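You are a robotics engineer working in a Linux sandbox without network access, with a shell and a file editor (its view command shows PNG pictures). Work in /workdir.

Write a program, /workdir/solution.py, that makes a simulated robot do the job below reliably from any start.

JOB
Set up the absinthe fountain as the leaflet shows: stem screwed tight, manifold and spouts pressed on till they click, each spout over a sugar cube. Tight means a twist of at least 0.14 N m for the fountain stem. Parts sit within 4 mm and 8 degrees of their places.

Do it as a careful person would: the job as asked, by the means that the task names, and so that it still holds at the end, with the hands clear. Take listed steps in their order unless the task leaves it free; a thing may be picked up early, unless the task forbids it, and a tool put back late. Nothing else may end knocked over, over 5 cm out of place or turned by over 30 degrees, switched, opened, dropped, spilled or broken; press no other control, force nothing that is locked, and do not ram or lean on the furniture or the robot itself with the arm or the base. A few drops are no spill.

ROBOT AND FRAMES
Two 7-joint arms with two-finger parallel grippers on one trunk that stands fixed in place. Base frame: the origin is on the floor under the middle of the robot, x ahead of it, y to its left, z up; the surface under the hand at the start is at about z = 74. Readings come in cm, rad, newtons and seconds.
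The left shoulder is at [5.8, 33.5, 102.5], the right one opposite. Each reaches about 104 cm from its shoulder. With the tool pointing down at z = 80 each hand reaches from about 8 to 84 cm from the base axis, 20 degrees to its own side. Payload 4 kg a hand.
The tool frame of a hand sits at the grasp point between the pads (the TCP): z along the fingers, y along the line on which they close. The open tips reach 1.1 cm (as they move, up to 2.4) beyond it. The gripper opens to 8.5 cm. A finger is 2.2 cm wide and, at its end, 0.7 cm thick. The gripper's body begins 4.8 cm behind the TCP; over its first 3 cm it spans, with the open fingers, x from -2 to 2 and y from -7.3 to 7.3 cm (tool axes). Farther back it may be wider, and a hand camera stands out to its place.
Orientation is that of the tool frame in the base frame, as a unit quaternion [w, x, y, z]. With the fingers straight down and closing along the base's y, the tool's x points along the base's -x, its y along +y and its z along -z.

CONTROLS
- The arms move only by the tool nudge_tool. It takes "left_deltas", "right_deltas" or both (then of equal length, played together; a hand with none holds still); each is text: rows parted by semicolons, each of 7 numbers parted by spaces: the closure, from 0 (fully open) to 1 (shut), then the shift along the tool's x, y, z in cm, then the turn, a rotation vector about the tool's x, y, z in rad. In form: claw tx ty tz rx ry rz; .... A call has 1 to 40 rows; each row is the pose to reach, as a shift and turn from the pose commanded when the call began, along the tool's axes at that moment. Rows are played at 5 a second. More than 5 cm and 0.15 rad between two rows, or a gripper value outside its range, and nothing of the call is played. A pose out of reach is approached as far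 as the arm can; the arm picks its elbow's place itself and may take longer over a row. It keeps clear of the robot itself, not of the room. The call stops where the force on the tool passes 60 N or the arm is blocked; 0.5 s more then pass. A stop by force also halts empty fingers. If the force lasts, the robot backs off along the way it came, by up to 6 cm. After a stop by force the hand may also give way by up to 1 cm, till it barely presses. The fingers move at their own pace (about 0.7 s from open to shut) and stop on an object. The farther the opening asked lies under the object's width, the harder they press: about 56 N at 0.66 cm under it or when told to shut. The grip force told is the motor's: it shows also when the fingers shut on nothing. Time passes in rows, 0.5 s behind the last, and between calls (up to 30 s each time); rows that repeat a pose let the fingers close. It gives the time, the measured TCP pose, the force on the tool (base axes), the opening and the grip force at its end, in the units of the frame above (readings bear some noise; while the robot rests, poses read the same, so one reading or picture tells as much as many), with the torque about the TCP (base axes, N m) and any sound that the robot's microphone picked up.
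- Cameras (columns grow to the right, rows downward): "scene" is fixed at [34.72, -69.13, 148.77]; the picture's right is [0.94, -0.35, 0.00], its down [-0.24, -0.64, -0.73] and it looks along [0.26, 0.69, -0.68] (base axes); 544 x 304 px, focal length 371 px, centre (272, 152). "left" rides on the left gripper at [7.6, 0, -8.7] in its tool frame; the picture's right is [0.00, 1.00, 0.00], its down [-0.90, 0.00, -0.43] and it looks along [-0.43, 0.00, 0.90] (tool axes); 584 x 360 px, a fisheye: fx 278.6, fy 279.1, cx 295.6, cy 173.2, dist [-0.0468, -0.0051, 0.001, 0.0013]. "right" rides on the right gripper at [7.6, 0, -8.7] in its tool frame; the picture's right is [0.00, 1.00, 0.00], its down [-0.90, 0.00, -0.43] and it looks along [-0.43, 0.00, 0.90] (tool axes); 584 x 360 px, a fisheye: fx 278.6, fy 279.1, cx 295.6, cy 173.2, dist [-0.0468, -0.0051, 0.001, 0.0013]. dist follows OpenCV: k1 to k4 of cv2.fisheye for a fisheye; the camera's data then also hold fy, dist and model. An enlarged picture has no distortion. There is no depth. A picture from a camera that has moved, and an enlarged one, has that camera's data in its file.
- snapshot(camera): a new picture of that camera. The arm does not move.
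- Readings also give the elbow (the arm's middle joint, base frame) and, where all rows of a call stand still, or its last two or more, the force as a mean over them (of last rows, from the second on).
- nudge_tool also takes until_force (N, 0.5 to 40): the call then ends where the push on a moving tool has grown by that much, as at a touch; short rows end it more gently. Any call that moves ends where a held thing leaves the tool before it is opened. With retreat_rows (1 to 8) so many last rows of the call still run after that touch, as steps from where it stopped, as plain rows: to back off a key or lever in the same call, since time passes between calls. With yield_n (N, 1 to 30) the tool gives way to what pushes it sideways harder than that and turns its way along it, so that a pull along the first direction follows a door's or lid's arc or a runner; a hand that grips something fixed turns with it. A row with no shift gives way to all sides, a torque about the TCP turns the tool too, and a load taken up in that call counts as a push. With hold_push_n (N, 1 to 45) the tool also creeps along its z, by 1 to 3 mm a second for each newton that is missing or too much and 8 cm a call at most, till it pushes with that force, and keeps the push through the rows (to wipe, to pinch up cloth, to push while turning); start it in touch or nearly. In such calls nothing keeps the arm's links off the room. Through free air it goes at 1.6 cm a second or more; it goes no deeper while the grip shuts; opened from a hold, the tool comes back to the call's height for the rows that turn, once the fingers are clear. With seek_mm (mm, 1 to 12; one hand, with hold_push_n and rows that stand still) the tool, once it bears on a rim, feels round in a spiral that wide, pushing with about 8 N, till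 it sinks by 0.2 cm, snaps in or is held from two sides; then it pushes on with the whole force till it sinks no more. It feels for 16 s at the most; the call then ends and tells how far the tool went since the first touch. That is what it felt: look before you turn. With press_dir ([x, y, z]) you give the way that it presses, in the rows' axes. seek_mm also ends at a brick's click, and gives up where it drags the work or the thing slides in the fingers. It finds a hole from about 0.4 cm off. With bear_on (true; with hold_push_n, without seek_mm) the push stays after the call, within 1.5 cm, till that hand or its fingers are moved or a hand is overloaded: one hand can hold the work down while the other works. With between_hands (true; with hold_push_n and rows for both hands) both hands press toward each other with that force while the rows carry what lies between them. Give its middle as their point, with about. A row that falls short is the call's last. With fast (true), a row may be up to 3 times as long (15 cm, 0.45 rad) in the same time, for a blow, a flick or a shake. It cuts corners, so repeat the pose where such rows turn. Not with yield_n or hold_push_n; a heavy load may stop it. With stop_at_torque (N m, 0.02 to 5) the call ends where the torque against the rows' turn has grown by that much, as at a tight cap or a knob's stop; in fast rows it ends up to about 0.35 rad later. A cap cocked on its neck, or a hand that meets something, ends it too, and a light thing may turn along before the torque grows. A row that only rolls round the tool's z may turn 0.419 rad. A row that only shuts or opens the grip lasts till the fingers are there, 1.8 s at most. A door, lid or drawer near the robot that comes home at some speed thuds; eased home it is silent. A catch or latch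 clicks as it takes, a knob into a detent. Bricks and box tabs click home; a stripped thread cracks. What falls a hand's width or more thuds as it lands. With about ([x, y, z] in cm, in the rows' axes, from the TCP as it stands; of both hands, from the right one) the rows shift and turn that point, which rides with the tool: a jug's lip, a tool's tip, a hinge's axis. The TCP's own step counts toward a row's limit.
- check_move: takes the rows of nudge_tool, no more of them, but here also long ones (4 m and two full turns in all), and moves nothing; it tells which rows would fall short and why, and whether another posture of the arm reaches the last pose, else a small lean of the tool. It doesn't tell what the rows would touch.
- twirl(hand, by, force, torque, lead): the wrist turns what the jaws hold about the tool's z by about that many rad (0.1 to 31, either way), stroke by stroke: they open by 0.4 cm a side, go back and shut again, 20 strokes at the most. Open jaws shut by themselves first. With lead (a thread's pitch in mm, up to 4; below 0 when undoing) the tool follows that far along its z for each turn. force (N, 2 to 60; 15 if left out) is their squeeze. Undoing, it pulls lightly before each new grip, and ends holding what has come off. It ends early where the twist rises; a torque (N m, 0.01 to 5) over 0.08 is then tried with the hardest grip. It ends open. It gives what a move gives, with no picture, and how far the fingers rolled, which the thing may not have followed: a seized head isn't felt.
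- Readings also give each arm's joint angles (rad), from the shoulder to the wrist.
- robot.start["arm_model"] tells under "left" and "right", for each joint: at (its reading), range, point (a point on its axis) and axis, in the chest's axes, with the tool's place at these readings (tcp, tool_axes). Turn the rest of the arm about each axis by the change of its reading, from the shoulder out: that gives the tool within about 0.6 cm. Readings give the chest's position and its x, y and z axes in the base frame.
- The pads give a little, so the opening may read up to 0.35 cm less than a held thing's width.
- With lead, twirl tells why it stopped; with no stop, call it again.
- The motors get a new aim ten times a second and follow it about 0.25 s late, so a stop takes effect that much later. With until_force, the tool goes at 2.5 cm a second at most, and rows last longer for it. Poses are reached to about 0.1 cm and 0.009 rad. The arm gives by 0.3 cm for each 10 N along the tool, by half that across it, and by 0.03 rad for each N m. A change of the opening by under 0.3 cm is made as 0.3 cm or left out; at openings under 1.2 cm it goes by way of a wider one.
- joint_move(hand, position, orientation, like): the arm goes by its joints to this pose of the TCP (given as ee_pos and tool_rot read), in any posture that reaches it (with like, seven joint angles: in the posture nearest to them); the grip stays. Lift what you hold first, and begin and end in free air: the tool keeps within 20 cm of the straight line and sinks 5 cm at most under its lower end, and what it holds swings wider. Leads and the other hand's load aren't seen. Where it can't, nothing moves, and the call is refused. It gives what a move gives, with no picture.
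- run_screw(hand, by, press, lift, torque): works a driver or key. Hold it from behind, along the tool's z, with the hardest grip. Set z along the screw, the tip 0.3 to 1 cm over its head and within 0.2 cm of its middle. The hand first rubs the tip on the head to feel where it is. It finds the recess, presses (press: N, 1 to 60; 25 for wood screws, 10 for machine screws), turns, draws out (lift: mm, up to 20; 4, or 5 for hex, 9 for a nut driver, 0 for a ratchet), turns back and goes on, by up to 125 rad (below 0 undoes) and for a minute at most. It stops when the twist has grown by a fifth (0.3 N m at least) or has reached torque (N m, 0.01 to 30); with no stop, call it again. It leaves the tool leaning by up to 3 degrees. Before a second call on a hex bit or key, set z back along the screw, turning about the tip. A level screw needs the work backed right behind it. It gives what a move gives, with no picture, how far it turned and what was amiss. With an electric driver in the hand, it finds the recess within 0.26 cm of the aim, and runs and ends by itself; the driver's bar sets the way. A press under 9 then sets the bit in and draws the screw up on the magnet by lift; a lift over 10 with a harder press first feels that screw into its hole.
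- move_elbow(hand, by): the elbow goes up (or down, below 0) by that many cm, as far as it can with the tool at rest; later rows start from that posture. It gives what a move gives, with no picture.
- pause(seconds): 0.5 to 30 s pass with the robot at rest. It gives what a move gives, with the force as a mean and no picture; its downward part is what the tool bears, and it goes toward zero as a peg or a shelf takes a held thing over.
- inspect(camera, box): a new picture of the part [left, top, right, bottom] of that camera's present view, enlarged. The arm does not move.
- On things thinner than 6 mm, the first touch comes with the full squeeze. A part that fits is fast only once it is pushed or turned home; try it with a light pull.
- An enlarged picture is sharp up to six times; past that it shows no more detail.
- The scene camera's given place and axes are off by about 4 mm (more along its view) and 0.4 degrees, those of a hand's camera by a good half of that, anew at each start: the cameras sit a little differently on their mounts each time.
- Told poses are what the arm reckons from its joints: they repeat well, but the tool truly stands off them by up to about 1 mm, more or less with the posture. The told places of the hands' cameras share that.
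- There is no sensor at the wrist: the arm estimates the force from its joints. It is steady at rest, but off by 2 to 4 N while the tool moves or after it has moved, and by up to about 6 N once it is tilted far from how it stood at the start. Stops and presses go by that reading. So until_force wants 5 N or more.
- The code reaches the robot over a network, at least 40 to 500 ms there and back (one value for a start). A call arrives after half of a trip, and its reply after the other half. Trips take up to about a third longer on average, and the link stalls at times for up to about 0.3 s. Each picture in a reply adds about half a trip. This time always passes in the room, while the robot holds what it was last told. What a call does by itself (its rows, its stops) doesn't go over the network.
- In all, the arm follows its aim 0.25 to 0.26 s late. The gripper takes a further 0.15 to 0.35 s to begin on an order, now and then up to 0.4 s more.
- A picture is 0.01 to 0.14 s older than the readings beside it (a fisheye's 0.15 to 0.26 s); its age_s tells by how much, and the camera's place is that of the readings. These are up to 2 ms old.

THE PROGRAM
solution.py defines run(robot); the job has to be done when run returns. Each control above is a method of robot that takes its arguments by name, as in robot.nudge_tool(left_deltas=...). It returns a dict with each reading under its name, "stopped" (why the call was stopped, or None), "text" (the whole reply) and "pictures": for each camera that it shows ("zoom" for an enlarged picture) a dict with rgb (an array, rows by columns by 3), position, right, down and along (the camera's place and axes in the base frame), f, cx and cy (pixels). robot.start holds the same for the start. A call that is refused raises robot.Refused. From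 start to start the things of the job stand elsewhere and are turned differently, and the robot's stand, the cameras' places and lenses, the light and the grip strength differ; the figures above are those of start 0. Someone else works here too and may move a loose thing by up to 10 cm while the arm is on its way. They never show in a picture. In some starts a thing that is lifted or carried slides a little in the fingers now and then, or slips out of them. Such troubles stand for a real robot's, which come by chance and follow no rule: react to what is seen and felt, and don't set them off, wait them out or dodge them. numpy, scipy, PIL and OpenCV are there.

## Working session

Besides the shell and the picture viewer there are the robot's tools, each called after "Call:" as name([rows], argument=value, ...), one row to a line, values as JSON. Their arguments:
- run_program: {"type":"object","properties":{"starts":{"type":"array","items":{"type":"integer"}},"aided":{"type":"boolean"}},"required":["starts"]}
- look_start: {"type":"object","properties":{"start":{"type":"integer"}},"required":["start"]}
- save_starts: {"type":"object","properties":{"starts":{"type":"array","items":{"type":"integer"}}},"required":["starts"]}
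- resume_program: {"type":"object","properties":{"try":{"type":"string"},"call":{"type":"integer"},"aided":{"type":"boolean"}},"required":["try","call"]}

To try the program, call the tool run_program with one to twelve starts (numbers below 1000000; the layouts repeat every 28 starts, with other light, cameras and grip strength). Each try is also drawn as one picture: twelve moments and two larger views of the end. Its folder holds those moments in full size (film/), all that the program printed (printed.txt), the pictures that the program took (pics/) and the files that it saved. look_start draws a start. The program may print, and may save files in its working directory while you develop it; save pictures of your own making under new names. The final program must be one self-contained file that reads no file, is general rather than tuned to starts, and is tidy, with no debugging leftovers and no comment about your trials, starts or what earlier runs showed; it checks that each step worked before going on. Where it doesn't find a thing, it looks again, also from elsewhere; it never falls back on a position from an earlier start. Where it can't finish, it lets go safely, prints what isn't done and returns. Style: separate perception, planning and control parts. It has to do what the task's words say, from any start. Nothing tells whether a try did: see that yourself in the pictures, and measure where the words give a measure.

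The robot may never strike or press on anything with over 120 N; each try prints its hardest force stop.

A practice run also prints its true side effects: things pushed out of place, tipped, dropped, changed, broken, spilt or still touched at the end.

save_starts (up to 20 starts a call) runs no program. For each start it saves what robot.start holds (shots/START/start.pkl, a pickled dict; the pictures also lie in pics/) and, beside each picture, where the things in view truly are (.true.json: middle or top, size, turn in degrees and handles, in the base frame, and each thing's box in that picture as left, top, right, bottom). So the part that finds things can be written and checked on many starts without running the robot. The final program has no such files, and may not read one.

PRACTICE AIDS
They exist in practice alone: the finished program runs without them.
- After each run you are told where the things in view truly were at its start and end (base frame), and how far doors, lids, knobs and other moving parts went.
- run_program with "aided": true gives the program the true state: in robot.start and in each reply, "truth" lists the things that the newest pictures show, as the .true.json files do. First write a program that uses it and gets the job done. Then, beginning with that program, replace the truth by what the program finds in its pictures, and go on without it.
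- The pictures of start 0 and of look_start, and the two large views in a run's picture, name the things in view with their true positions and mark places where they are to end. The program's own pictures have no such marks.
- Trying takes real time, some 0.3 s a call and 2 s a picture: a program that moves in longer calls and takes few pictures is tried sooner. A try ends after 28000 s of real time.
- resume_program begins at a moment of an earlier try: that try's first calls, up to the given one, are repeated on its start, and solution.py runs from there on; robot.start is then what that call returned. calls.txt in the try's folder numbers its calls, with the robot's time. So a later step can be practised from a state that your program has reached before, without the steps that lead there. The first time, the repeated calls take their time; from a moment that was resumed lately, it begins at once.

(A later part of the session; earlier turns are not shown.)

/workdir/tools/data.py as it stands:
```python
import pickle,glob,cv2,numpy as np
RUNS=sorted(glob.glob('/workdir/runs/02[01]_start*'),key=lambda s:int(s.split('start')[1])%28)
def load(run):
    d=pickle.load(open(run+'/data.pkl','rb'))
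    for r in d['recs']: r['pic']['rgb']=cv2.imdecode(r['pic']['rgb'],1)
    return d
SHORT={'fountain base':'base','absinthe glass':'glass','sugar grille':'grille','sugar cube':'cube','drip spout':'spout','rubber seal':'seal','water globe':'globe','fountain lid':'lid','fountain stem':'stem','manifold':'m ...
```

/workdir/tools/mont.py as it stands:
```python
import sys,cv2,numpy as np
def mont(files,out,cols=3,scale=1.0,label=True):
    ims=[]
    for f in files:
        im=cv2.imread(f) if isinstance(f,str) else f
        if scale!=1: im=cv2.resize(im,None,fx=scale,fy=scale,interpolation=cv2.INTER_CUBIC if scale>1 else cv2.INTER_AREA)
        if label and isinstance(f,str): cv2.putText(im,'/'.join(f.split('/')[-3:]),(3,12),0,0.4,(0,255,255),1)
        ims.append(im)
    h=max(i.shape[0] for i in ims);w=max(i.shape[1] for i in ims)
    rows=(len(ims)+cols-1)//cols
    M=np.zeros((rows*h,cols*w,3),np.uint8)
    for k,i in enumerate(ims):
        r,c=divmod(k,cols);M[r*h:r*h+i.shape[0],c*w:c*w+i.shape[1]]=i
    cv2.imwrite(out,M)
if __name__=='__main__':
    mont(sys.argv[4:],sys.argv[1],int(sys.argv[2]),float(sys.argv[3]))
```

View /workdir/tmp/m.png

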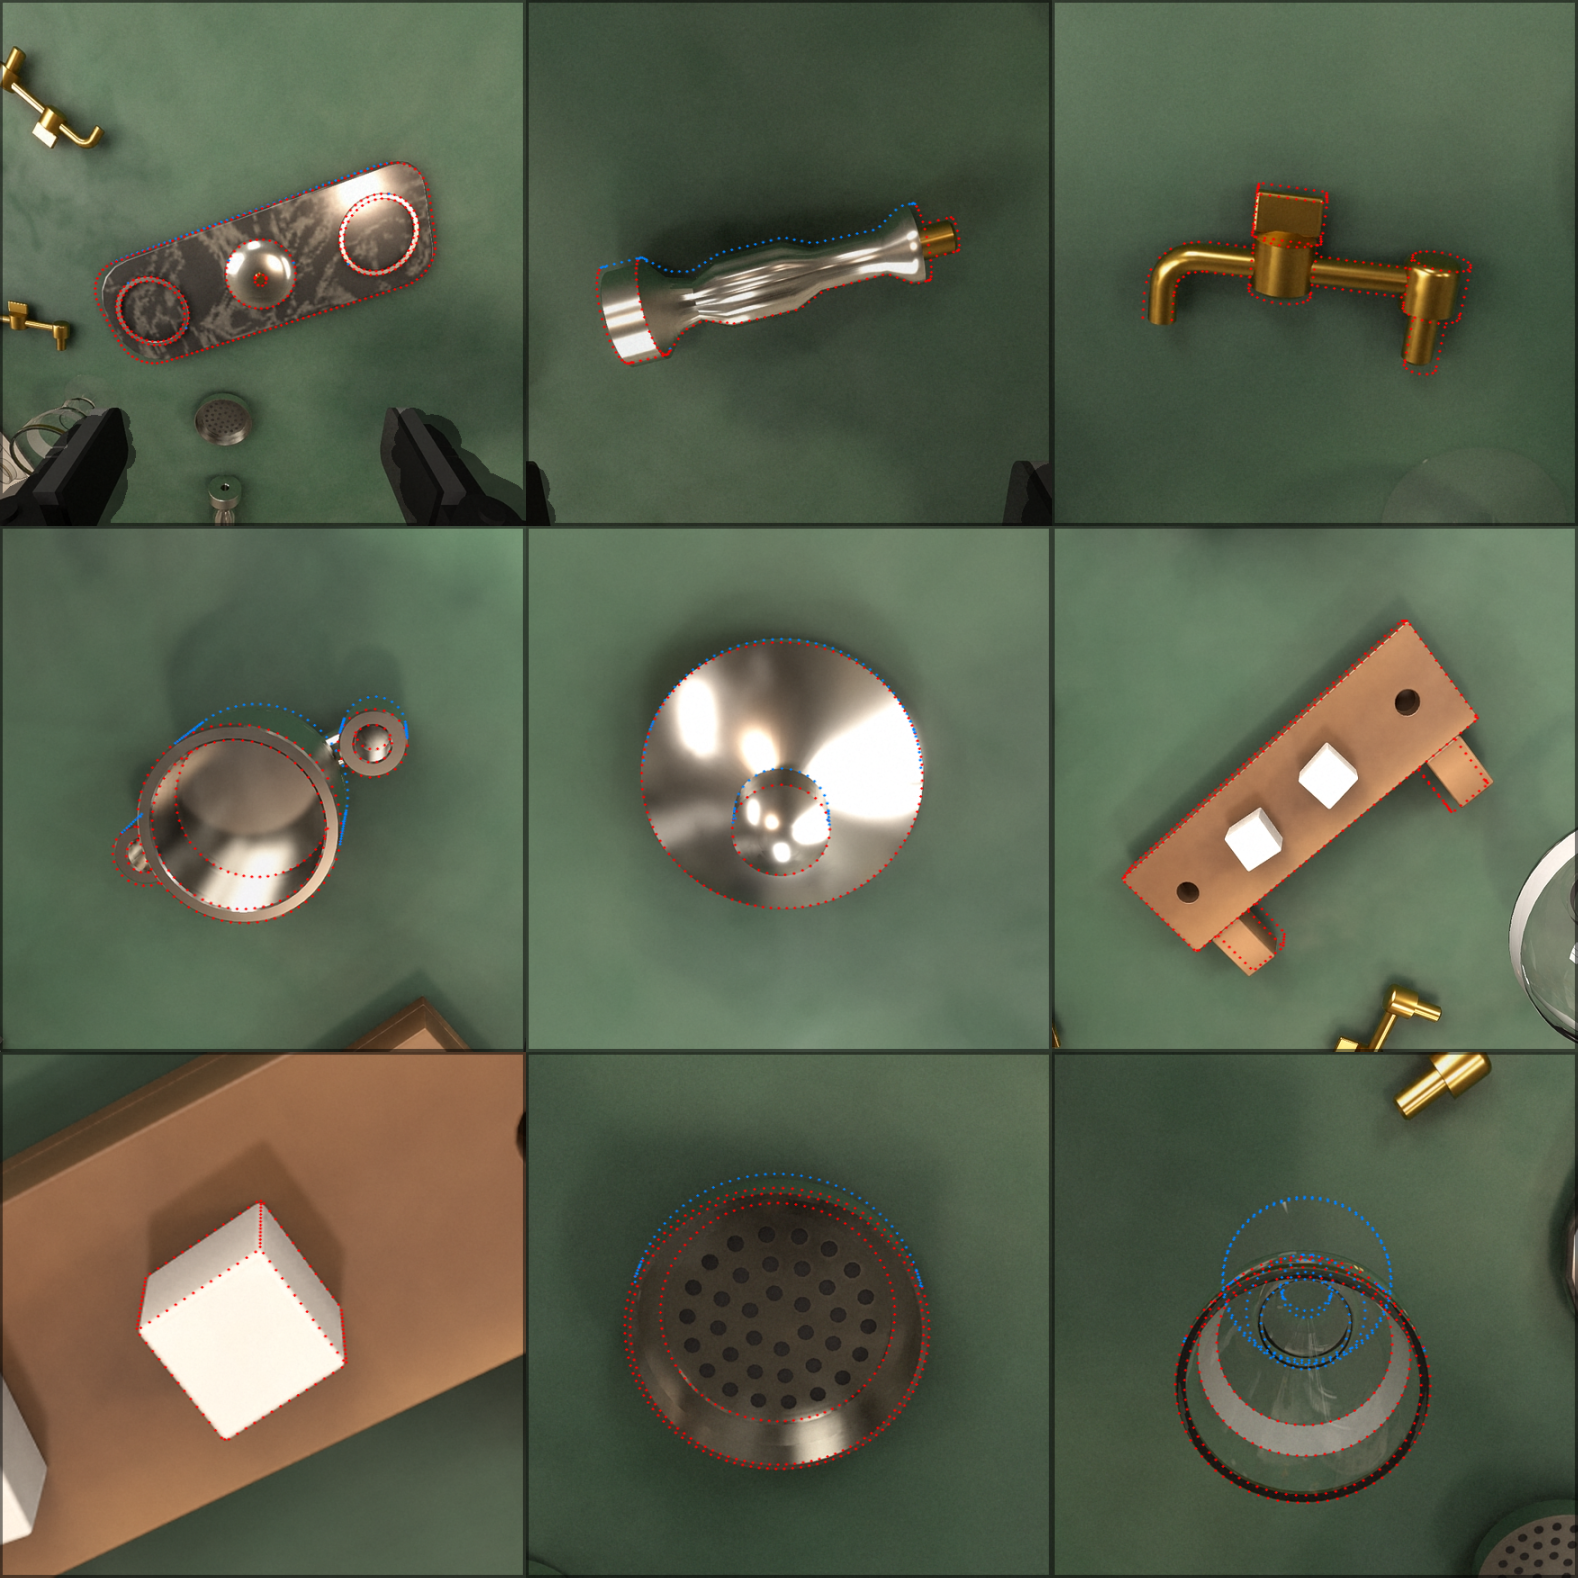

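```bash
cd /workdir; ls; wc -l src/*.py dev/*.py tools/*
```

```text
dev
pics
runs
shots
solution.py
src
start0
tmp
tools
   79 src/00_head.py
  248 src/10_shapes.py
  254 src/20_see.py
  153 src/30_plan.py
   97 src/40_control.py
  188 dev/base.py
   57 dev/c1.py
   27 dev/debug.py
    8 dev/p1.py
   19 dev/p2.py
   14 dev/p3.py
   31 dev/p4.py
   28 dev/p5.py
   39 dev/q1.py
   23 dev/q2.py
   11 dev/qlib.py
    3 dev/stub_parts.py
    7 tools/data.py
    7 tools/io_.py
    2 tools/last.sh
   18 tools/lib.py
   16 tools/mont.py
    2 tools/show.sh
 1331 total
```

```bash
cd /workdir; cat src/00_head.py src/10_shapes.py
```

```text
"""Sets up the absinthe fountain in the order of its leaflet.

The file has five parts: the shapes of the things, perception (edge models
fitted to the hand cameras' pictures), planning (kinematics, clearance, grasps),
control (the hands) and the job itself.  Lengths are in cm, angles in rad,
forces in N; a pose is a 4 x 4 matrix in the robot's base frame.
"""
import itertools
from dataclasses import dataclass
from functools import cached_property

import cv2
import numpy as np
from scipy import ndimage, optimize
from scipy.spatial import cKDTree
from scipy.spatial.transform import Rotation

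TABLE = 74.0


class Trouble(Exception):
    """A step did not go as it should; the message says how."""


# ----------------------------------------------------------------- geometry

def shift(x=0.0, y=0.0, z=0.0):
    pose = np.eye(4)
    pose[:3, 3] = x, y, z
    return pose


def turn(x=0.0, y=0.0, z=0.0):
    """The pose of a rotation vector."""
    pose = np.eye(4)
    pose[:3, :3] = cv2.Rodrigues(np.array([x, y, z], float))[0]
    return pose


def inverse(pose):
    return np.linalg.inv(pose)


def apply(pose, points):
    return np.asarray(points, float) @ pose[:3, :3].T + pose[:3, 3]


def lifted(pose, height):
    return shift(z=height) @ pose


def rotation_vector(pose):
    return Rotation.from_matrix(pose[:3, :3]).as_rotvec()


def yaw_of(pose):
    return np.arctan2(pose[1, 0], pose[0, 0])


def tilt_of(pose):
    return np.arccos(np.clip(pose[2, 2], -1, 1))


def distance(a, b):
    return np.linalg.norm(a[:3, 3] - b[:3, 3])


def unit(vectors):
    return vectors / (np.linalg.norm(vectors, axis=-1, keepdims=True) + 1e-12)


def around(count):
    return np.arange(count) * 2 * np.pi / count


UP = np.array([0.0, 0.0, 1.0])
DOWN = turn(y=np.pi)


# ------------------------------------------------------------------- shapes

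def spread_along(corners, spacing):
    """Points along a polyline, with its direction at each."""
    points, directions = [], []
    for a, b in zip(corners[:-1], corners[1:]):
        count = max(1, round(np.linalg.norm(b - a) / spacing))
        points.append(a + np.outer((np.arange(count) + 0.5) / count, b - a))
        directions.append(np.tile(unit(b - a), (count, 1)))
    return np.vstack(points), np.vstack(directions)


def circle(radius, z, spacing):
    """Points on a level circle, with their outward directions."""
    angles = around(max(8, round(2 * np.pi * radius / spacing)))
    outward = np.c_[np.cos(angles), np.sin(angles), 0 * angles]
    return radius * outward + [0, 0, z], outward


def within(polygon, x, y):
    inside = np.zeros(x.shape, bool)
    for (x0, y0), (x1, y1) in zip(polygon, np.roll(polygon, -1, axis=0)):
        if y0 != y1:
            inside ^= ((y0 > y) != (y1 > y)) & (x < x0 + (y - y0) * (x1 - x0) / (y1 - y0))
    return inside


class Lathe:
    """A solid of revolution; its profile (r, z) runs up the outside and down the inside."""

    def __init__(self, profile, colour, frame=np.eye(4)):
        self.profile, self.colour, self.frame = np.array(profile, float), colour, frame

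    def contains(self, points):
        return within(self.profile, np.hypot(points[..., 0], points[..., 1]), points[..., 2])

    def skin(self, spacing):
        """Points of the surface and their normals."""
        rings = []
        for (r, z), (dr, dz) in zip(*spread_along(self.profile, spacing)):
            points, outward = circle(r, z, spacing)
            rings.append((points, dz * outward - [0, 0, dr]))
        return [np.vstack(column) for column in zip(*rings)]

    def edges(self, eye, spacing):
        """Creases and outline as seen from `eye`: points, tangents and normals."""
        found = []
        sides = unit(np.diff(self.profile, axis=0))
        for (r, z), before, after in zip(self.profile[1:], sides, sides[1:]):
            if before @ after < 0.8:
                points, outward = circle(r, z, spacing)
                dr, dz = unit(before + after)
                found.append((points, np.cross(UP, outward), dz * outward - [0, 0, dr]))
        places, sides = spread_along(self.profile, spacing)
        (r, z), (dr, dz) = places.T, sides.T
        cosine = (r + dr * (eye[2] - z) / np.maximum(dz, 1e-6)) / (np.hypot(*eye[:2]) + 1e-6)
        grazed = (np.abs(cosine) < 1) & (dz > 0.2)
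        for sign in (-1, 1):
            angle = np.arctan2(eye[1], eye[0]) + sign * np.arccos(np.clip(cosine, -1, 1))
            outward = np.c_[np.cos(angle), np.sin(angle), 0 * angle]
            points = r[:, None] * outward + np.outer(z, UP)
            normals = dz[:, None] * outward - np.outer(dr, UP)
            found.append((points[grazed], unit(np.cross(normals, eye - points))[grazed], normals[grazed]))
        return [np.vstack(column) for column in zip(*found)]


class Prism:
    """An upright prism; its outline (x, y) runs anticlockwise."""

    def __init__(self, outline, bottom, top, colour, frame=np.eye(4)):
        self.outline, self.bottom, self.top = np.array(outline, float), bottom, top
        self.colour, self.frame = colour, frame
        self.loop = np.c_[np.vstack([self.outline, self.outline[:1]]), np.zeros(len(outline) + 1)]

    def contains(self, points):
        x, y, z = np.moveaxis(points, -1, 0)
        return within(self.outline, x, y) & (z > self.bottom) & (z < self.top)

    def skin(self, spacing):
        low, high = self.outline.min(axis=0), self.outline.max(axis=0)
        x, y = np.meshgrid(*[spread_along(np.array([[a], [b]]), spacing)[0] for a, b in zip(low, high)])
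        face = np.c_[x.ravel(), y.ravel(), 0 * x.ravel()][within(self.outline, x, y).ravel()]
        found = [(face + z * UP, 0 * face + side * UP) for z, side in ((self.bottom, -1), (self.top, 1))]
        wall, along = spread_along(self.loop, spacing)
        for z in spread_along(np.array([[self.bottom], [self.top]]), spacing)[0]:
            found.append((wall + z * UP, np.cross(along, UP)))
        return [np.vstack(column) for column in zip(*found)]

    def edges(self, eye, spacing):
        wall, along = spread_along(self.loop, spacing)
        found = [(wall + z * UP, along, unit(np.cross(along, UP) + side * UP))
                 for z, side in ((self.bottom, -1), (self.top, 1))]
        sides = unit(np.diff(self.loop, axis=0))
        for corner, before, after in zip(self.loop, np.roll(sides, 1, axis=0), sides):
            if before @ after < 0.5:
                points, up = spread_along(corner + np.outer([self.bottom, self.top], UP), spacing)
                found.append((points, up, np.cross(unit(before + after), up)))
        return [np.vstack(column) for column in zip(*found)]


def rod(radius, bottom, top, colour, frame=np.eye(4)):
    return Lathe([(0, bottom), (radius, bottom), (radius, top), (0, top)], colour, frame)


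def pipe(start, end, radius, colour):
    way = np.subtract(end, start)
    slant = np.arctan2(way[0], way[2])
    return Lathe([(radius, 0), (radius, np.linalg.norm(way))], colour, shift(*start) @ turn(y=slant))


def rectangle(length, width, corner=0.0):
    if not corner:
        return np.array([(1, -1), (1, 1), (-1, 1), (-1, -1)]) * [length / 2, width / 2]
    return [(x + corner * np.cos(angle), y + corner * np.sin(angle))
            for k, (x, y) in enumerate(rectangle(length - 2 * corner, width - 2 * corner))
            for angle in (k - 1 + np.linspace(0, 1, 6)) * np.pi / 2]


class Kind:
    """The shape that things of one kind share.

    `rests` are the poses in which such a thing stays put at the origin of a level
    surface, the usual one first; `period` is the turn about its own z after
    which it looks the same (0 for a round thing); `marks` are circles (r, z)
    that show on it besides its edges.
    """

    def __init__(self, name, solids, rests=(np.eye(4),), period=0.0, marks=()):
        self.name, self.solids, self.rests, self.period, self.marks = name, solids, rests, period, marks
        self.surface = np.vstack([apply(solid.frame, solid.skin(0.6)[0]) for solid in solids])
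        low, high = self.surface.min(axis=0), self.surface.max(axis=0)
        self.middle = (low + high) / 2
        self.radius = np.linalg.norm(self.surface - self.middle, axis=1).max()
        self.spacing = 0.08 + 0.03 * self.radius

    def seen(self, points, normals, eye):
        """Which of these points of its own the shape does not hide from `eye`."""
        reach = np.r_[0, np.geomspace(0.08, min(2 * self.radius, 12), 36)]
        rays = (points + 0.05 * normals)[:, None] + unit(eye - points)[:, None] * reach[:, None]
        hidden = np.zeros(len(points), bool)
        for solid in self.solids:
            if solid.colour != 'clear':
                hidden |= solid.contains(apply(inverse(solid.frame), rays)).any(axis=1)
        return ~hidden

    def edges(self, pose, eye):
        """The edges that show from `eye`: points, tangents and weights, in the base frame."""
        eye = apply(inverse(pose), eye)
        found = []
        for solid in self.solids:
            points, tangents, normals = solid.edges(apply(inverse(solid.frame), eye), self.spacing)
            axes = solid.frame[:3, :3].T
            weights = np.full(len(points), 0.25 if solid.colour == 'clear' else 1.0)
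            if solid.colour == 'grey':
                # Metal that does not face upward mirrors the table and hardly shows against it.
                weights = np.interp(normals @ axes @ pose[2, :3], [-0.3, 0.4], [0.25, 1.0])
            found.append(np.c_[apply(solid.frame, points), tangents @ axes, normals @ axes, weights])
        for radius, z in self.marks:
            points, outward = circle(radius, z, self.spacing)
            found.append(np.c_[points, np.cross(UP, outward), 0 * points + UP, np.ones(len(points))])
        found = np.vstack(found)
        found = found[self.seen(found[:, :3], found[:, 6:9], eye)]
        return apply(pose, found[:, :3]), found[:, 3:6] @ pose[:3, :3].T, found[:, 9]

    def patches(self, pose, eye):
        """Points of the faces that show from `eye`, by their colour."""
        eye, found = apply(inverse(pose), eye), {}
        for solid in self.solids:
            if solid.colour != 'clear':
                points, normals = solid.skin(2.5 * self.spacing)
                points, normals = apply(solid.frame, points), normals @ solid.frame[:3, :3].T
                facing = np.sum(normals * unit(eye - points), axis=1) > 0.55
                if solid.colour == 'grey':
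                    facing &= normals @ pose[2, :3] > 0.7
                points = points[facing][self.seen(points[facing], normals[facing], eye)]
                found.setdefault(solid.colour, []).append(apply(pose, points))
        return {colour: np.vstack(points) for colour, points in found.items()}


def lying(height, middle, slope=0.0):
    """The rest of a round thing on its side: the point `middle` of its axis is at `height`."""
    return shift(z=height) @ turn(y=np.pi / 2 + slope) @ shift(z=-middle)


RING_OFFSET, SOCKET_OFFSET, SOCKET_TOP, VALVE_OFFSET = 9.7, 3.4, 2.7, 3.72

BASE = Kind('base', [
    Prism(rectangle(28, 9.6, 3.0), 0, 1.2, 'grey'),
    Lathe([(2.85, 1.2), (2.85, 1.45), (2.3, 1.7), (1.4, 1.8), (0, 1.8)], 'grey'),
    rod(0.45, 1.8, 3.0, 'gold'),
    *[Lathe([(3.05, 1.2), (3.05, 1.7), (2.7, 1.7), (2.7, 1.2)], 'grey', shift(x=side * RING_OFFSET))
      for side in (-1, 1)]], period=np.pi)
STEM = Kind('stem', [
    Lathe([(0, 0), (1.8, 0), (1.8, 1.4), (1.1, 2.2), (0.9, 3.0), (1.3, 4.2), (1.3, 6.5), (0.85, 7.5),
           (0.8, 9.8), (1.38, 10.7), (1.38, 11.2), (0, 11.2)], 'grey'),
    rod(0.6, 11.2, 12.4, 'gold')], rests=[lying(1.58, 6.2, 0.042), np.eye(4)])
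GLASS = Kind('glass', [
    Lathe([(0, 0), (2.6, 0), (2.6, 0.25), (0.8, 0.4), (0.7, 1.4), (1.4, 2.2), (1.65, 3.2), (1.2, 4.0),
           (2.0, 5.2), (2.54, 6.9), (2.8, 8.4), (2.8, 8.8)], 'clear')],
    rests=[np.eye(4), lying(2.7, 4.4, -0.023)],
    marks=[(2.8, 8.8), (2.6, 8.8), (2.2, 5.8), (2.54, 6.9)])
GRILLE = Kind('grille', [
    Lathe([(0, 0), (2.45, 0), (2.45, 0.7), (2.85, 0.7), (2.85, 1.7), (2.75, 1.7), (2.6, 1.0), (2.3, 0.7),
           (0, 0.7)], 'grey')], rests=[np.eye(4), shift(z=1.7) @ DOWN])
CUBE = Kind('cube', [Prism(rectangle(1.6, 1.6), 0, 1.6, 'white')], period=np.pi / 2)
MANIFOLD = Kind('manifold', [
    Lathe([(0, 0), (1.15, 0), (1.15, 1.8), (2.4, 1.8), (2.4, 5.0), (2.04, 5.0), (2.04, 2.7), (0, 2.7)], 'grey'),
    *[Lathe([(0, 0.4), (0.85, 0.4), (0.85, SOCKET_TOP), (0.47, SOCKET_TOP), (0.47, 1.0), (0, 1.0)], 'grey',
            shift(x=side * SOCKET_OFFSET)) for side in (-1, 1)]], period=np.pi)
SPOUT = Kind('spout', [
    rod(0.4, -1.5, 0, 'gold'), rod(0.7, 0, 1.3, 'gold'), rod(0.75, 0, 1.4, 'gold', shift(x=VALVE_OFFSET)),
    Prism(rectangle(1.6, 1.0), 1.45, 2.45, 'gold', shift(x=VALVE_OFFSET)),
    *[pipe(a, b, 0.35, 'gold') for a, b in itertools.pairwise(
        [(0.7, 0, 0.65), (5.6, 0, 0.65), (6.1, 0, 0.52), (6.47, 0, 0.15), (6.6, 0, -0.35), (6.6, 0, -1.2)])]],
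    rests=[shift(z=0.75) @ turn(x=side * np.pi / 2) @ shift(-3.125, 0, -0.475) for side in (1, -1)],
    period=2 * np.pi)
SEAL = Kind('seal', [
    Lathe([(1.5, 0), (1.9, 0), (1.9, 2.5), (2.4, 2.5), (2.4, 3.0), (1.66, 3.0), (1.55, 2.4), (1.5, 0)], 'red')],
    rests=[np.eye(4), lying(2.2, 1.5, -0.197), shift(z=3.0) @ DOWN])
GLOBE = Kind('globe', [
    Lathe([(0, 0), (1.4, 0), (1.4, 2.1), (3.0, 2.6), (4.2, 3.8), (4.7, 5.5), (4.4, 7.4), (3.5, 8.9),
           (2.8, 9.45), (2.8, 11.0)], 'clear')],
    marks=[(2.8, 11.0), (2.54, 11.0), (2.8, 9.45)])
LID = Kind('lid', [
    Lathe([(0, 0), (2.4, 0), (2.4, 0.8), (2.9, 0.8), (2.9, 1.1), (1.8, 1.7), (0.45, 2.1), (0.45, 2.8),
           (0.9, 2.8), (0.9, 3.7), (0.5, 4.0), (0, 4.1)], 'grey')])
BLOCK = Kind('block', [
    Prism(rectangle(15, 4.4), 0, 2.0, 'wood', shift(y=1.2)),
    *[Prism(rectangle(1.8, 2.4), 0, 1.6, 'wood', shift(side * 5.5, -2.2)) for side in (-1, 1)]],
    period=2 * np.pi)
LEAFLET = Kind('leaflet', [
    Prism(rectangle(42, 29.7), -0.3, 0, 'grey', shift(y=-9.65) @ turn(x=1.1) @ shift(y=14.85))], period=2 * np.pi)


@dataclass(eq=False)
class Thing:
    kind: Kind
    pose: np.ndarray
    fitted: bool = False

    @property
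    def middle(self):
        return apply(self.pose, self.kind.middle)

    def surface(self):
        return apply(self.pose, self.kind.surface)
```

```bash
cd /workdir; cat src/20_see.py; cat tools/lib.py; cat tmp/f1.py
```

```text
# --------------------------------------------------------------- perception

COLOURS = ('grey', 'gold', 'red', 'wood', 'white', 'green')
COLOUR_SHARE = 0.35


def ramp(value, zero, one):
    return np.clip((value - zero) / (one - zero), 0, 1)


def colour_maps(rgb):
    """How well each pixel fits each of COLOURS."""
    rgb = cv2.GaussianBlur(rgb.astype(np.float32), (0, 0), 0.7)
    red, green, blue = np.moveaxis(np.log(rgb + 12), -1, 0)
    warm, greenish = red - green, 2 * green - red - blue
    grey = ramp(greenish, 0.25, 0.12) * ramp(warm, 0.24, 0.16) * ramp(warm, -0.14, -0.05)
    maps = {'grey': grey,
            'gold': ramp(greenish, 0.1, 0.25) * ramp(warm, -0.05, 0.05),
            'red': ramp(greenish, -0.08, -0.2) * ramp(warm, 0.25, 0.4),
            'wood': ramp(greenish, 0.15, 0.06) * ramp(warm, 0.1, 0.17) * ramp(warm, 0.5, 0.4),
            'white': grey * ramp(warm, 0.18, 0.1) * ramp(rgb[..., 1], 110, 190),
            'green': ramp(greenish, 0.1, 0.2) * ramp(warm, 0.0, -0.06)}
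    return [maps[colour] for colour in COLOURS]


def edge_map(rgb, valid, blur):
    """Thin edges as their strength times the cosine and sine of twice their direction."""
    roots = np.sqrt(rgb.astype(np.float32) + 10)
    roots = cv2.GaussianBlur(2.2 * roots - 1.2 * roots.mean(axis=2, keepdims=True), (0, 0), blur)
    dx, dy = cv2.Sobel(roots, -1, 1, 0) / 8, cv2.Sobel(roots, -1, 0, 1) / 8
    doubled = np.sum(dx * dx - dy * dy + 2j * dx * dy, axis=2)
    size, angle = np.sqrt(np.abs(doubled)), np.angle(doubled) / 2
    rows, columns = np.indices(size.shape, np.float32)
    ridge = valid.copy()
    for side in (-1, 1):
        ridge &= size >= cv2.remap(size, columns + side * np.cos(angle), rows + side * np.sin(angle), cv2.INTER_LINEAR)
    noise = np.median(size[valid]) + 0.01 if valid.any() else 1.0
    strength = np.maximum(size - 1.8 * noise, 0)
    strength *= ridge / (strength + 2.0 * noise) / np.maximum(np.abs(np.cos(angle)), np.abs(np.sin(angle)))
    return -np.dstack([strength * np.cos(2 * angle), strength * np.sin(2 * angle)])


def widen(edges, blur):
    """Edges blurred so that a single one keeps its strength."""
    return cv2.GaussianBlur(edges, (0, 0), blur) * np.float32(blur * np.sqrt(2 * np.pi))


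class Lens:
    """A camera's projection at the place where it stands."""

    def __init__(self, picture, pose):
        self.pose = pose
        self.focal = np.array([picture['f'], picture.get('fy', picture['f'])])
        self.centre = np.array([picture['cx'], picture['cy']])
        self.distortion = picture['dist'] if picture.get('model') == 'fisheye' else None
        self.size = np.array(picture['rgb'].shape[1::-1])

    @property
    def eye(self):
        return self.pose[:3, 3]

    def project(self, points):
        local = (np.asarray(points) - self.eye) @ self.pose[:3, :3]
        if self.distortion is None:
            return self.centre + self.focal * local[..., :2] / np.maximum(local[..., 2:], 1e-3)
        aside = np.linalg.norm(local[..., :2], axis=-1, keepdims=True) + 1e-9
        angle = np.arctan2(aside, local[..., 2:]).clip(max=1.4)
        bent = angle * np.polyval([*self.distortion[::-1], 1], angle ** 2)
        return self.centre + self.focal * local[..., :2] * bent / aside


def told_pose(picture):
    pose = np.eye(4)
    pose[:3] = np.c_[picture['right'], picture['down'], picture['along'], picture['position']]
    return pose


class View(Lens):
    """A picture of a hand's camera, without the part that the hand itself covers."""

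    def __init__(self, picture, tool, mount_error, own_balls):
        super().__init__(picture, tool @ mount_error @ inverse(tool) @ told_pose(picture))
        self.rgb, self.tool = np.asarray(picture['rgb']), tool
        valid = np.zeros(self.rgb.shape[:2], np.uint8)
        valid[3:-3, 3:-3] = 1
        if self.distortion is not None:
            cv2.circle(valid, self.centre.astype(int).tolist(), int(self.focal[0] * 0.97) + 100, 0, 200)
        for *place, radius in own_balls:
            centre = apply(tool, place)
            across = unit(np.cross(centre - self.eye, self.pose[:3, 0]))
            sideways = unit(np.cross(centre - self.eye, across))
            outline = centre + radius * circle(1, 0, 0.4)[0] @ np.array([across, sideways, UP])
            if np.all((outline - self.eye) @ self.pose[:3, 2] > 0.5):
                cv2.fillPoly(valid, [self.project(outline).clip(-9999, 9999).astype(np.int32)], 0)
        self.valid = valid > 0

    @cached_property
    def edges(self):
        return edge_map(self.rgb, self.valid, 1.2 if self.distortion is None else 0.8)

    @cached_property
    def colours(self):
        return dict(zip(COLOURS, colour_maps(self.rgb)))

    def index(self, pixels):
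        """Where these pixels lie in a flattened picture; those outside go to its rim."""
        pixels = (pixels + 0.5).clip(0, self.size - 1).astype(np.int32)
        return pixels[..., 1] * self.size[0] + pixels[..., 0]

    def shows(self, points):
        return self.valid.ravel()[self.index(self.project(points))]


def nudged(pose, pivot, change):
    """A pose shifted along and turned about the axes of the frame `pivot`."""
    return pivot @ shift(*change[:3]) @ turn(*change[3:]) @ inverse(pivot) @ pose


def match(kind, pose, view, pivot, changes):
    """How well a view shows the shape at each of some small changes of a pose, and on how much of it."""
    def pixels(points):
        local = apply(inverse(pivot), points)
        motions = [0 * local + axis for axis in np.eye(3)] + [np.cross(axis, local) for axis in np.eye(3)]
        here = view.project(points)
        rates = np.array([view.project(points + 1e-3 * motion @ pivot[:3, :3].T) - here for motion in motions]) * 1e3
        return here.astype(np.float32) + np.tensordot(changes.astype(np.float32), rates.astype(np.float32), 1)

    points, tangents, weights = kind.edges(pose, view.eye)
    shown = view.shows(points)
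    if shown.sum() < 10:
        return np.zeros(len(changes)), 0.0
    share = weights[shown].sum() / weights.sum()
    points, tangents, weights = points[shown], tangents[shown], weights[shown]
    along = unit(view.project(points + 0.01 * tangents) - view.project(points))
    places = pixels(points)
    scatter = np.sqrt(np.mean(np.sum((places - places.mean(axis=0)) * along[:, ::-1] * [1, -1], axis=2) ** 2))
    found = widen(view.edges, float(np.clip(0.45 * scatter, 1.2, 12))).reshape(-1, 2)[view.index(places)]
    agreement = found[..., 0] * (along[:, 0] ** 2 - along[:, 1] ** 2) + found[..., 1] * 2 * along.prod(axis=1)
    scores = agreement.clip(0, 1) @ weights / weights.sum()
    tints = []
    for colour, points in kind.patches(pose, view.eye).items():
        points = points[view.shows(points)]
        if len(points):
            tints.append(view.colours[colour].ravel()[view.index(pixels(points))].mean(axis=1))
    if tints:
        scores = (1 - COLOUR_SHARE) * scores + COLOUR_SHARE * np.mean(tints, axis=0)
    return scores, share


def judge(kind, pose, views, pivot=np.eye(4), changes=np.zeros((1, 6))):
    scores, shares = zip(*[match(kind, pose, view, pivot, changes) for view in views])
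    return np.array(shares) @ np.array(scores) / max(sum(shares), 0.3)


def fit(kind, pose, views, doubt, pivot=None):
    """The pose near `pose` that the views support best, and its score from 0 to 1.

    `doubt` gives the standard deviations of the shifts along and the turns about the
    axes of `pivot` (upright axes through the thing's middle if left out).  Samples are
    drawn round the best ones so far, on edges that get sharper as they close in.
    """
    pivot = shift(*apply(pose, kind.middle)) if pivot is None else pivot
    doubt = np.array(doubt, float)
    free = np.flatnonzero(doubt)
    random = np.random.default_rng(0)
    mean, covariance = np.zeros(len(free)), np.eye(len(free))
    for _ in range(5 + len(free)):
        samples = random.multivariate_normal(mean, covariance, 120 * len(free))
        change, changes = np.zeros(6), np.zeros((len(samples), 6))
        change[free], changes[:, free] = mean * doubt[free], (samples - mean) * doubt[free]
        scores = judge(kind, nudged(pose, pivot, change), views, pivot, changes) - 0.003 * np.sum(samples ** 2, axis=1)
        best = samples[np.argsort(-scores)[:len(samples) // 12]]
        mean, covariance = best.mean(axis=0), 1.3 * np.atleast_2d(np.cov(best.T)) + 0.1 * covariance
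    change[free] = mean * doubt[free]
    pose = nudged(pose, pivot, change)
    return pose, float(judge(kind, pose, views)[0])


class Overview:
    """Several views laid over each other on level planes, to search a part of the table."""

    CELL, MARGIN, DIRECTIONS = 0.2, 120, 12

    def __init__(self, views, low, high):
        self.views, self.low = views, np.array(low, float)
        self.shape = np.round((np.array(high) - low) / self.CELL).astype(int)
        self.sheets = [self.rectify(view) for view in views]
        self.planes = {}

    def rectify(self, view):
        """A view's weighted edges and colours on the table round the point under the camera."""
        height = view.eye[2] - TABLE
        half = int(1.25 * height / self.CELL)
        y, x = np.meshgrid(*[np.arange(-half, half + 1) * self.CELL] * 2)
        pixels = view.project(view.eye + np.dstack([x, y, 0 * x - height])).astype(np.float32)
        valid = cv2.remap(view.valid.astype(np.uint8), pixels, None, cv2.INTER_NEAREST) > 0
        rgb = cv2.remap(view.rgb, pixels, None, cv2.INTER_LINEAR)
        weight = valid * np.maximum((height ** 2 / (height ** 2 + x * x + y * y)) ** 3 - 0.058, 0)
        sheet = np.dstack([widen(edge_map(rgb, valid, 0.7), 1.1), *colour_maps(rgb), np.ones(x.shape)])
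        return (sheet * weight[..., None]).astype(np.float32)

    def plane(self, level):
        """Edges by direction, and colours, at `level` half-centimetres over the table (0 to 100)."""
        if level not in self.planes:
            total = 0
            for view, sheet in zip(self.views, self.sheets):
                scale = 1 - level / 2 / (view.eye[2] - TABLE)
                x, y = (view.eye[:2] - self.low) / self.CELL + self.MARGIN - scale * (len(sheet) // 2)
                total = total + cv2.warpAffine(sheet, np.array([[scale, 0, y], [0, scale, x]]),
                                               (self.shape + 2 * self.MARGIN)[::-1].tolist())
            cosine, sine, *colours = np.moveaxis(total[..., :-1] / (total[..., -1:] + 0.02), -1, 0)
            layers = [cosine * np.float32(np.cos(angle)) + sine * np.float32(np.sin(angle))
                      for angle in around(self.DIRECTIONS)]
            self.planes[level] = [(100 * layer.clip(0, 1)).astype(np.uint8) for layer in layers + colours]
        return self.planes[level]

    def probes(self, kind, rest):
        """Points of a resting shape as seen from above, with tangent, colour (-1 at an edge) and weight."""
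        pose, eye = lifted(rest, TABLE), np.array([0.1, 0, 500])
        points, tangents, weights = kind.edges(pose, eye)
        patches = {colour: spots for colour, spots in kind.patches(pose, eye).items() if len(spots)}
        groups = [(points, tangents, -1, weights, 1 - COLOUR_SHARE * bool(patches), 130)]
        groups += [(spots, 0 * spots, COLOURS.index(colour), np.ones(len(spots)), COLOUR_SHARE / len(patches), 40)
                   for colour, spots in patches.items()]
        rows = []
        for points, tangents, colour, weights, share, most in groups:
            usable = np.flatnonzero((points[:, 2] < TABLE + 12) & (np.abs(tangents[:, 2]) < 0.95))
            pick = np.random.default_rng(0).permutation(usable)[:most]
            rows.append(np.c_[points[pick], tangents[pick], np.full(len(pick), colour),
                              share * weights[pick] / weights[pick].sum()])
        return np.vstack(rows)

    def candidates(self, kind, rest, count, yaws=None):
        """The best places for a shape at rest, as (score, pose), the best first."""
        if yaws is None:
            period = kind.period if abs(rest[2, 2]) > 0.99 else 2 * np.pi
            yaws = np.arange(0, period + 1e-6, min(0.2, 0.5 / kind.radius))
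        probes = self.probes(kind, rest)
        best, best_yaw = np.zeros(self.shape, np.float32), np.zeros(self.shape)
        for yaw in yaws:
            score = np.zeros(self.shape, np.float32)
            cells = np.round(apply(turn(z=yaw), probes[:, :3])[:, :2] / self.CELL).astype(int) + self.MARGIN
            for (i, j), (_, _, z, dx, dy, _, colour, weight) in zip(cells, probes):
                direction = round((np.pi / 2 - np.arctan2(dy, dx) - yaw) * self.DIRECTIONS / np.pi) % self.DIRECTIONS
                layer = self.plane(round(2 * (z - TABLE)))[direction if colour < 0 else self.DIRECTIONS + int(colour)]
                score += np.float32(weight / 100) * layer[i:i + self.shape[0], j:j + self.shape[1]]
            best_yaw[score > best] = yaw
            best = np.maximum(best, score)
        peaks = np.argwhere((best == ndimage.maximum_filter(best, 13)) & (best > 0.1))
        peaks = sorted(peaks, key=lambda cell: -best[tuple(cell)])[:count]
        return [(float(best[tuple(cell)]), shift(*(self.low + cell * self.CELL), TABLE) @ turn(z=best_yaw[tuple(cell)]) @ rest)
                for cell in peaks]


import sys,time;sys.path[:0]=['/workdir/tools']
from data import *
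from mont import mont
for _f in ('00_head','10_shapes','20_see','30_plan'): exec(compile(open(f'/workdir/src/{_f}.py').read(),f'/workdir/src/{_f}.py','exec'))
np.set_printoptions(precision=2,suppress=True,linewidth=200)
KINDS={k.name:k for k in (BASE,STEM,GLASS,GRILLE,CUBE,MANIFOLD,SPOUT,SEAL,GLOBE,LID,BLOCK,LEAFLET)}
def true_pose(t):
    k=KINDS[SHORT[t['name']]];z=76 if k is CUBE else TABLE
    return k,shift(*t['centre'][:2],z)@turn(z=np.radians(t['yaw']))@k.rests[0]
def view_of(r,err=np.eye(4)): return View(r['pic'],r['tool'],err,finger_balls(r['gap']))
def draw(view,kind,pose,im=None,scale=1,col=(0,0,255)):
    if im is None:
        im=view.rgb[:,:,::-1].copy();im[~view.valid]//=2
        if scale!=1: im=cv2.resize(im,None,fx=scale,fy=scale,interpolation=cv2.INTER_CUBIC)
    P,T,W=kind.edges(pose,view.eye)
    for u,w in zip((view.project(P)+0.5)*scale-0.5,W): cv2.circle(im,(int(u[0]*16),int(u[1]*16)),14,col if w>0.6 else (255,128,0),-1,cv2.LINE_AA,4)
    return im
def doubt_of(k,s=0.35,a=0.08): return [s,s,0,0,0,a if k.period or abs(k.rests[0][2,2])<0.9 else 0]
exec(open('tools/lib.py').read())
d=load(RUNS[int(sys.argv[1])]);ims=[]
for nm in sys.argv[2].split(','):
    r=[r for r in d['recs'] if r['tag']=='close' and SHORT.get(r['thing']['name'])==nm][0]
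    k,T=true_pose(r['thing']);v=view_of(r);t=time.time();P,s=fit(k,T,[v],doubt_of(k))
    print(nm,round(s,2),P[:3,3]-T[:3,3],np.degrees(rotation_vector(P@inverse(T))),round(time.time()-t,2));ims.append(draw(v,k,P))
mont(ims,'tmp/m.png',3,float(sys.argv[3]))
```

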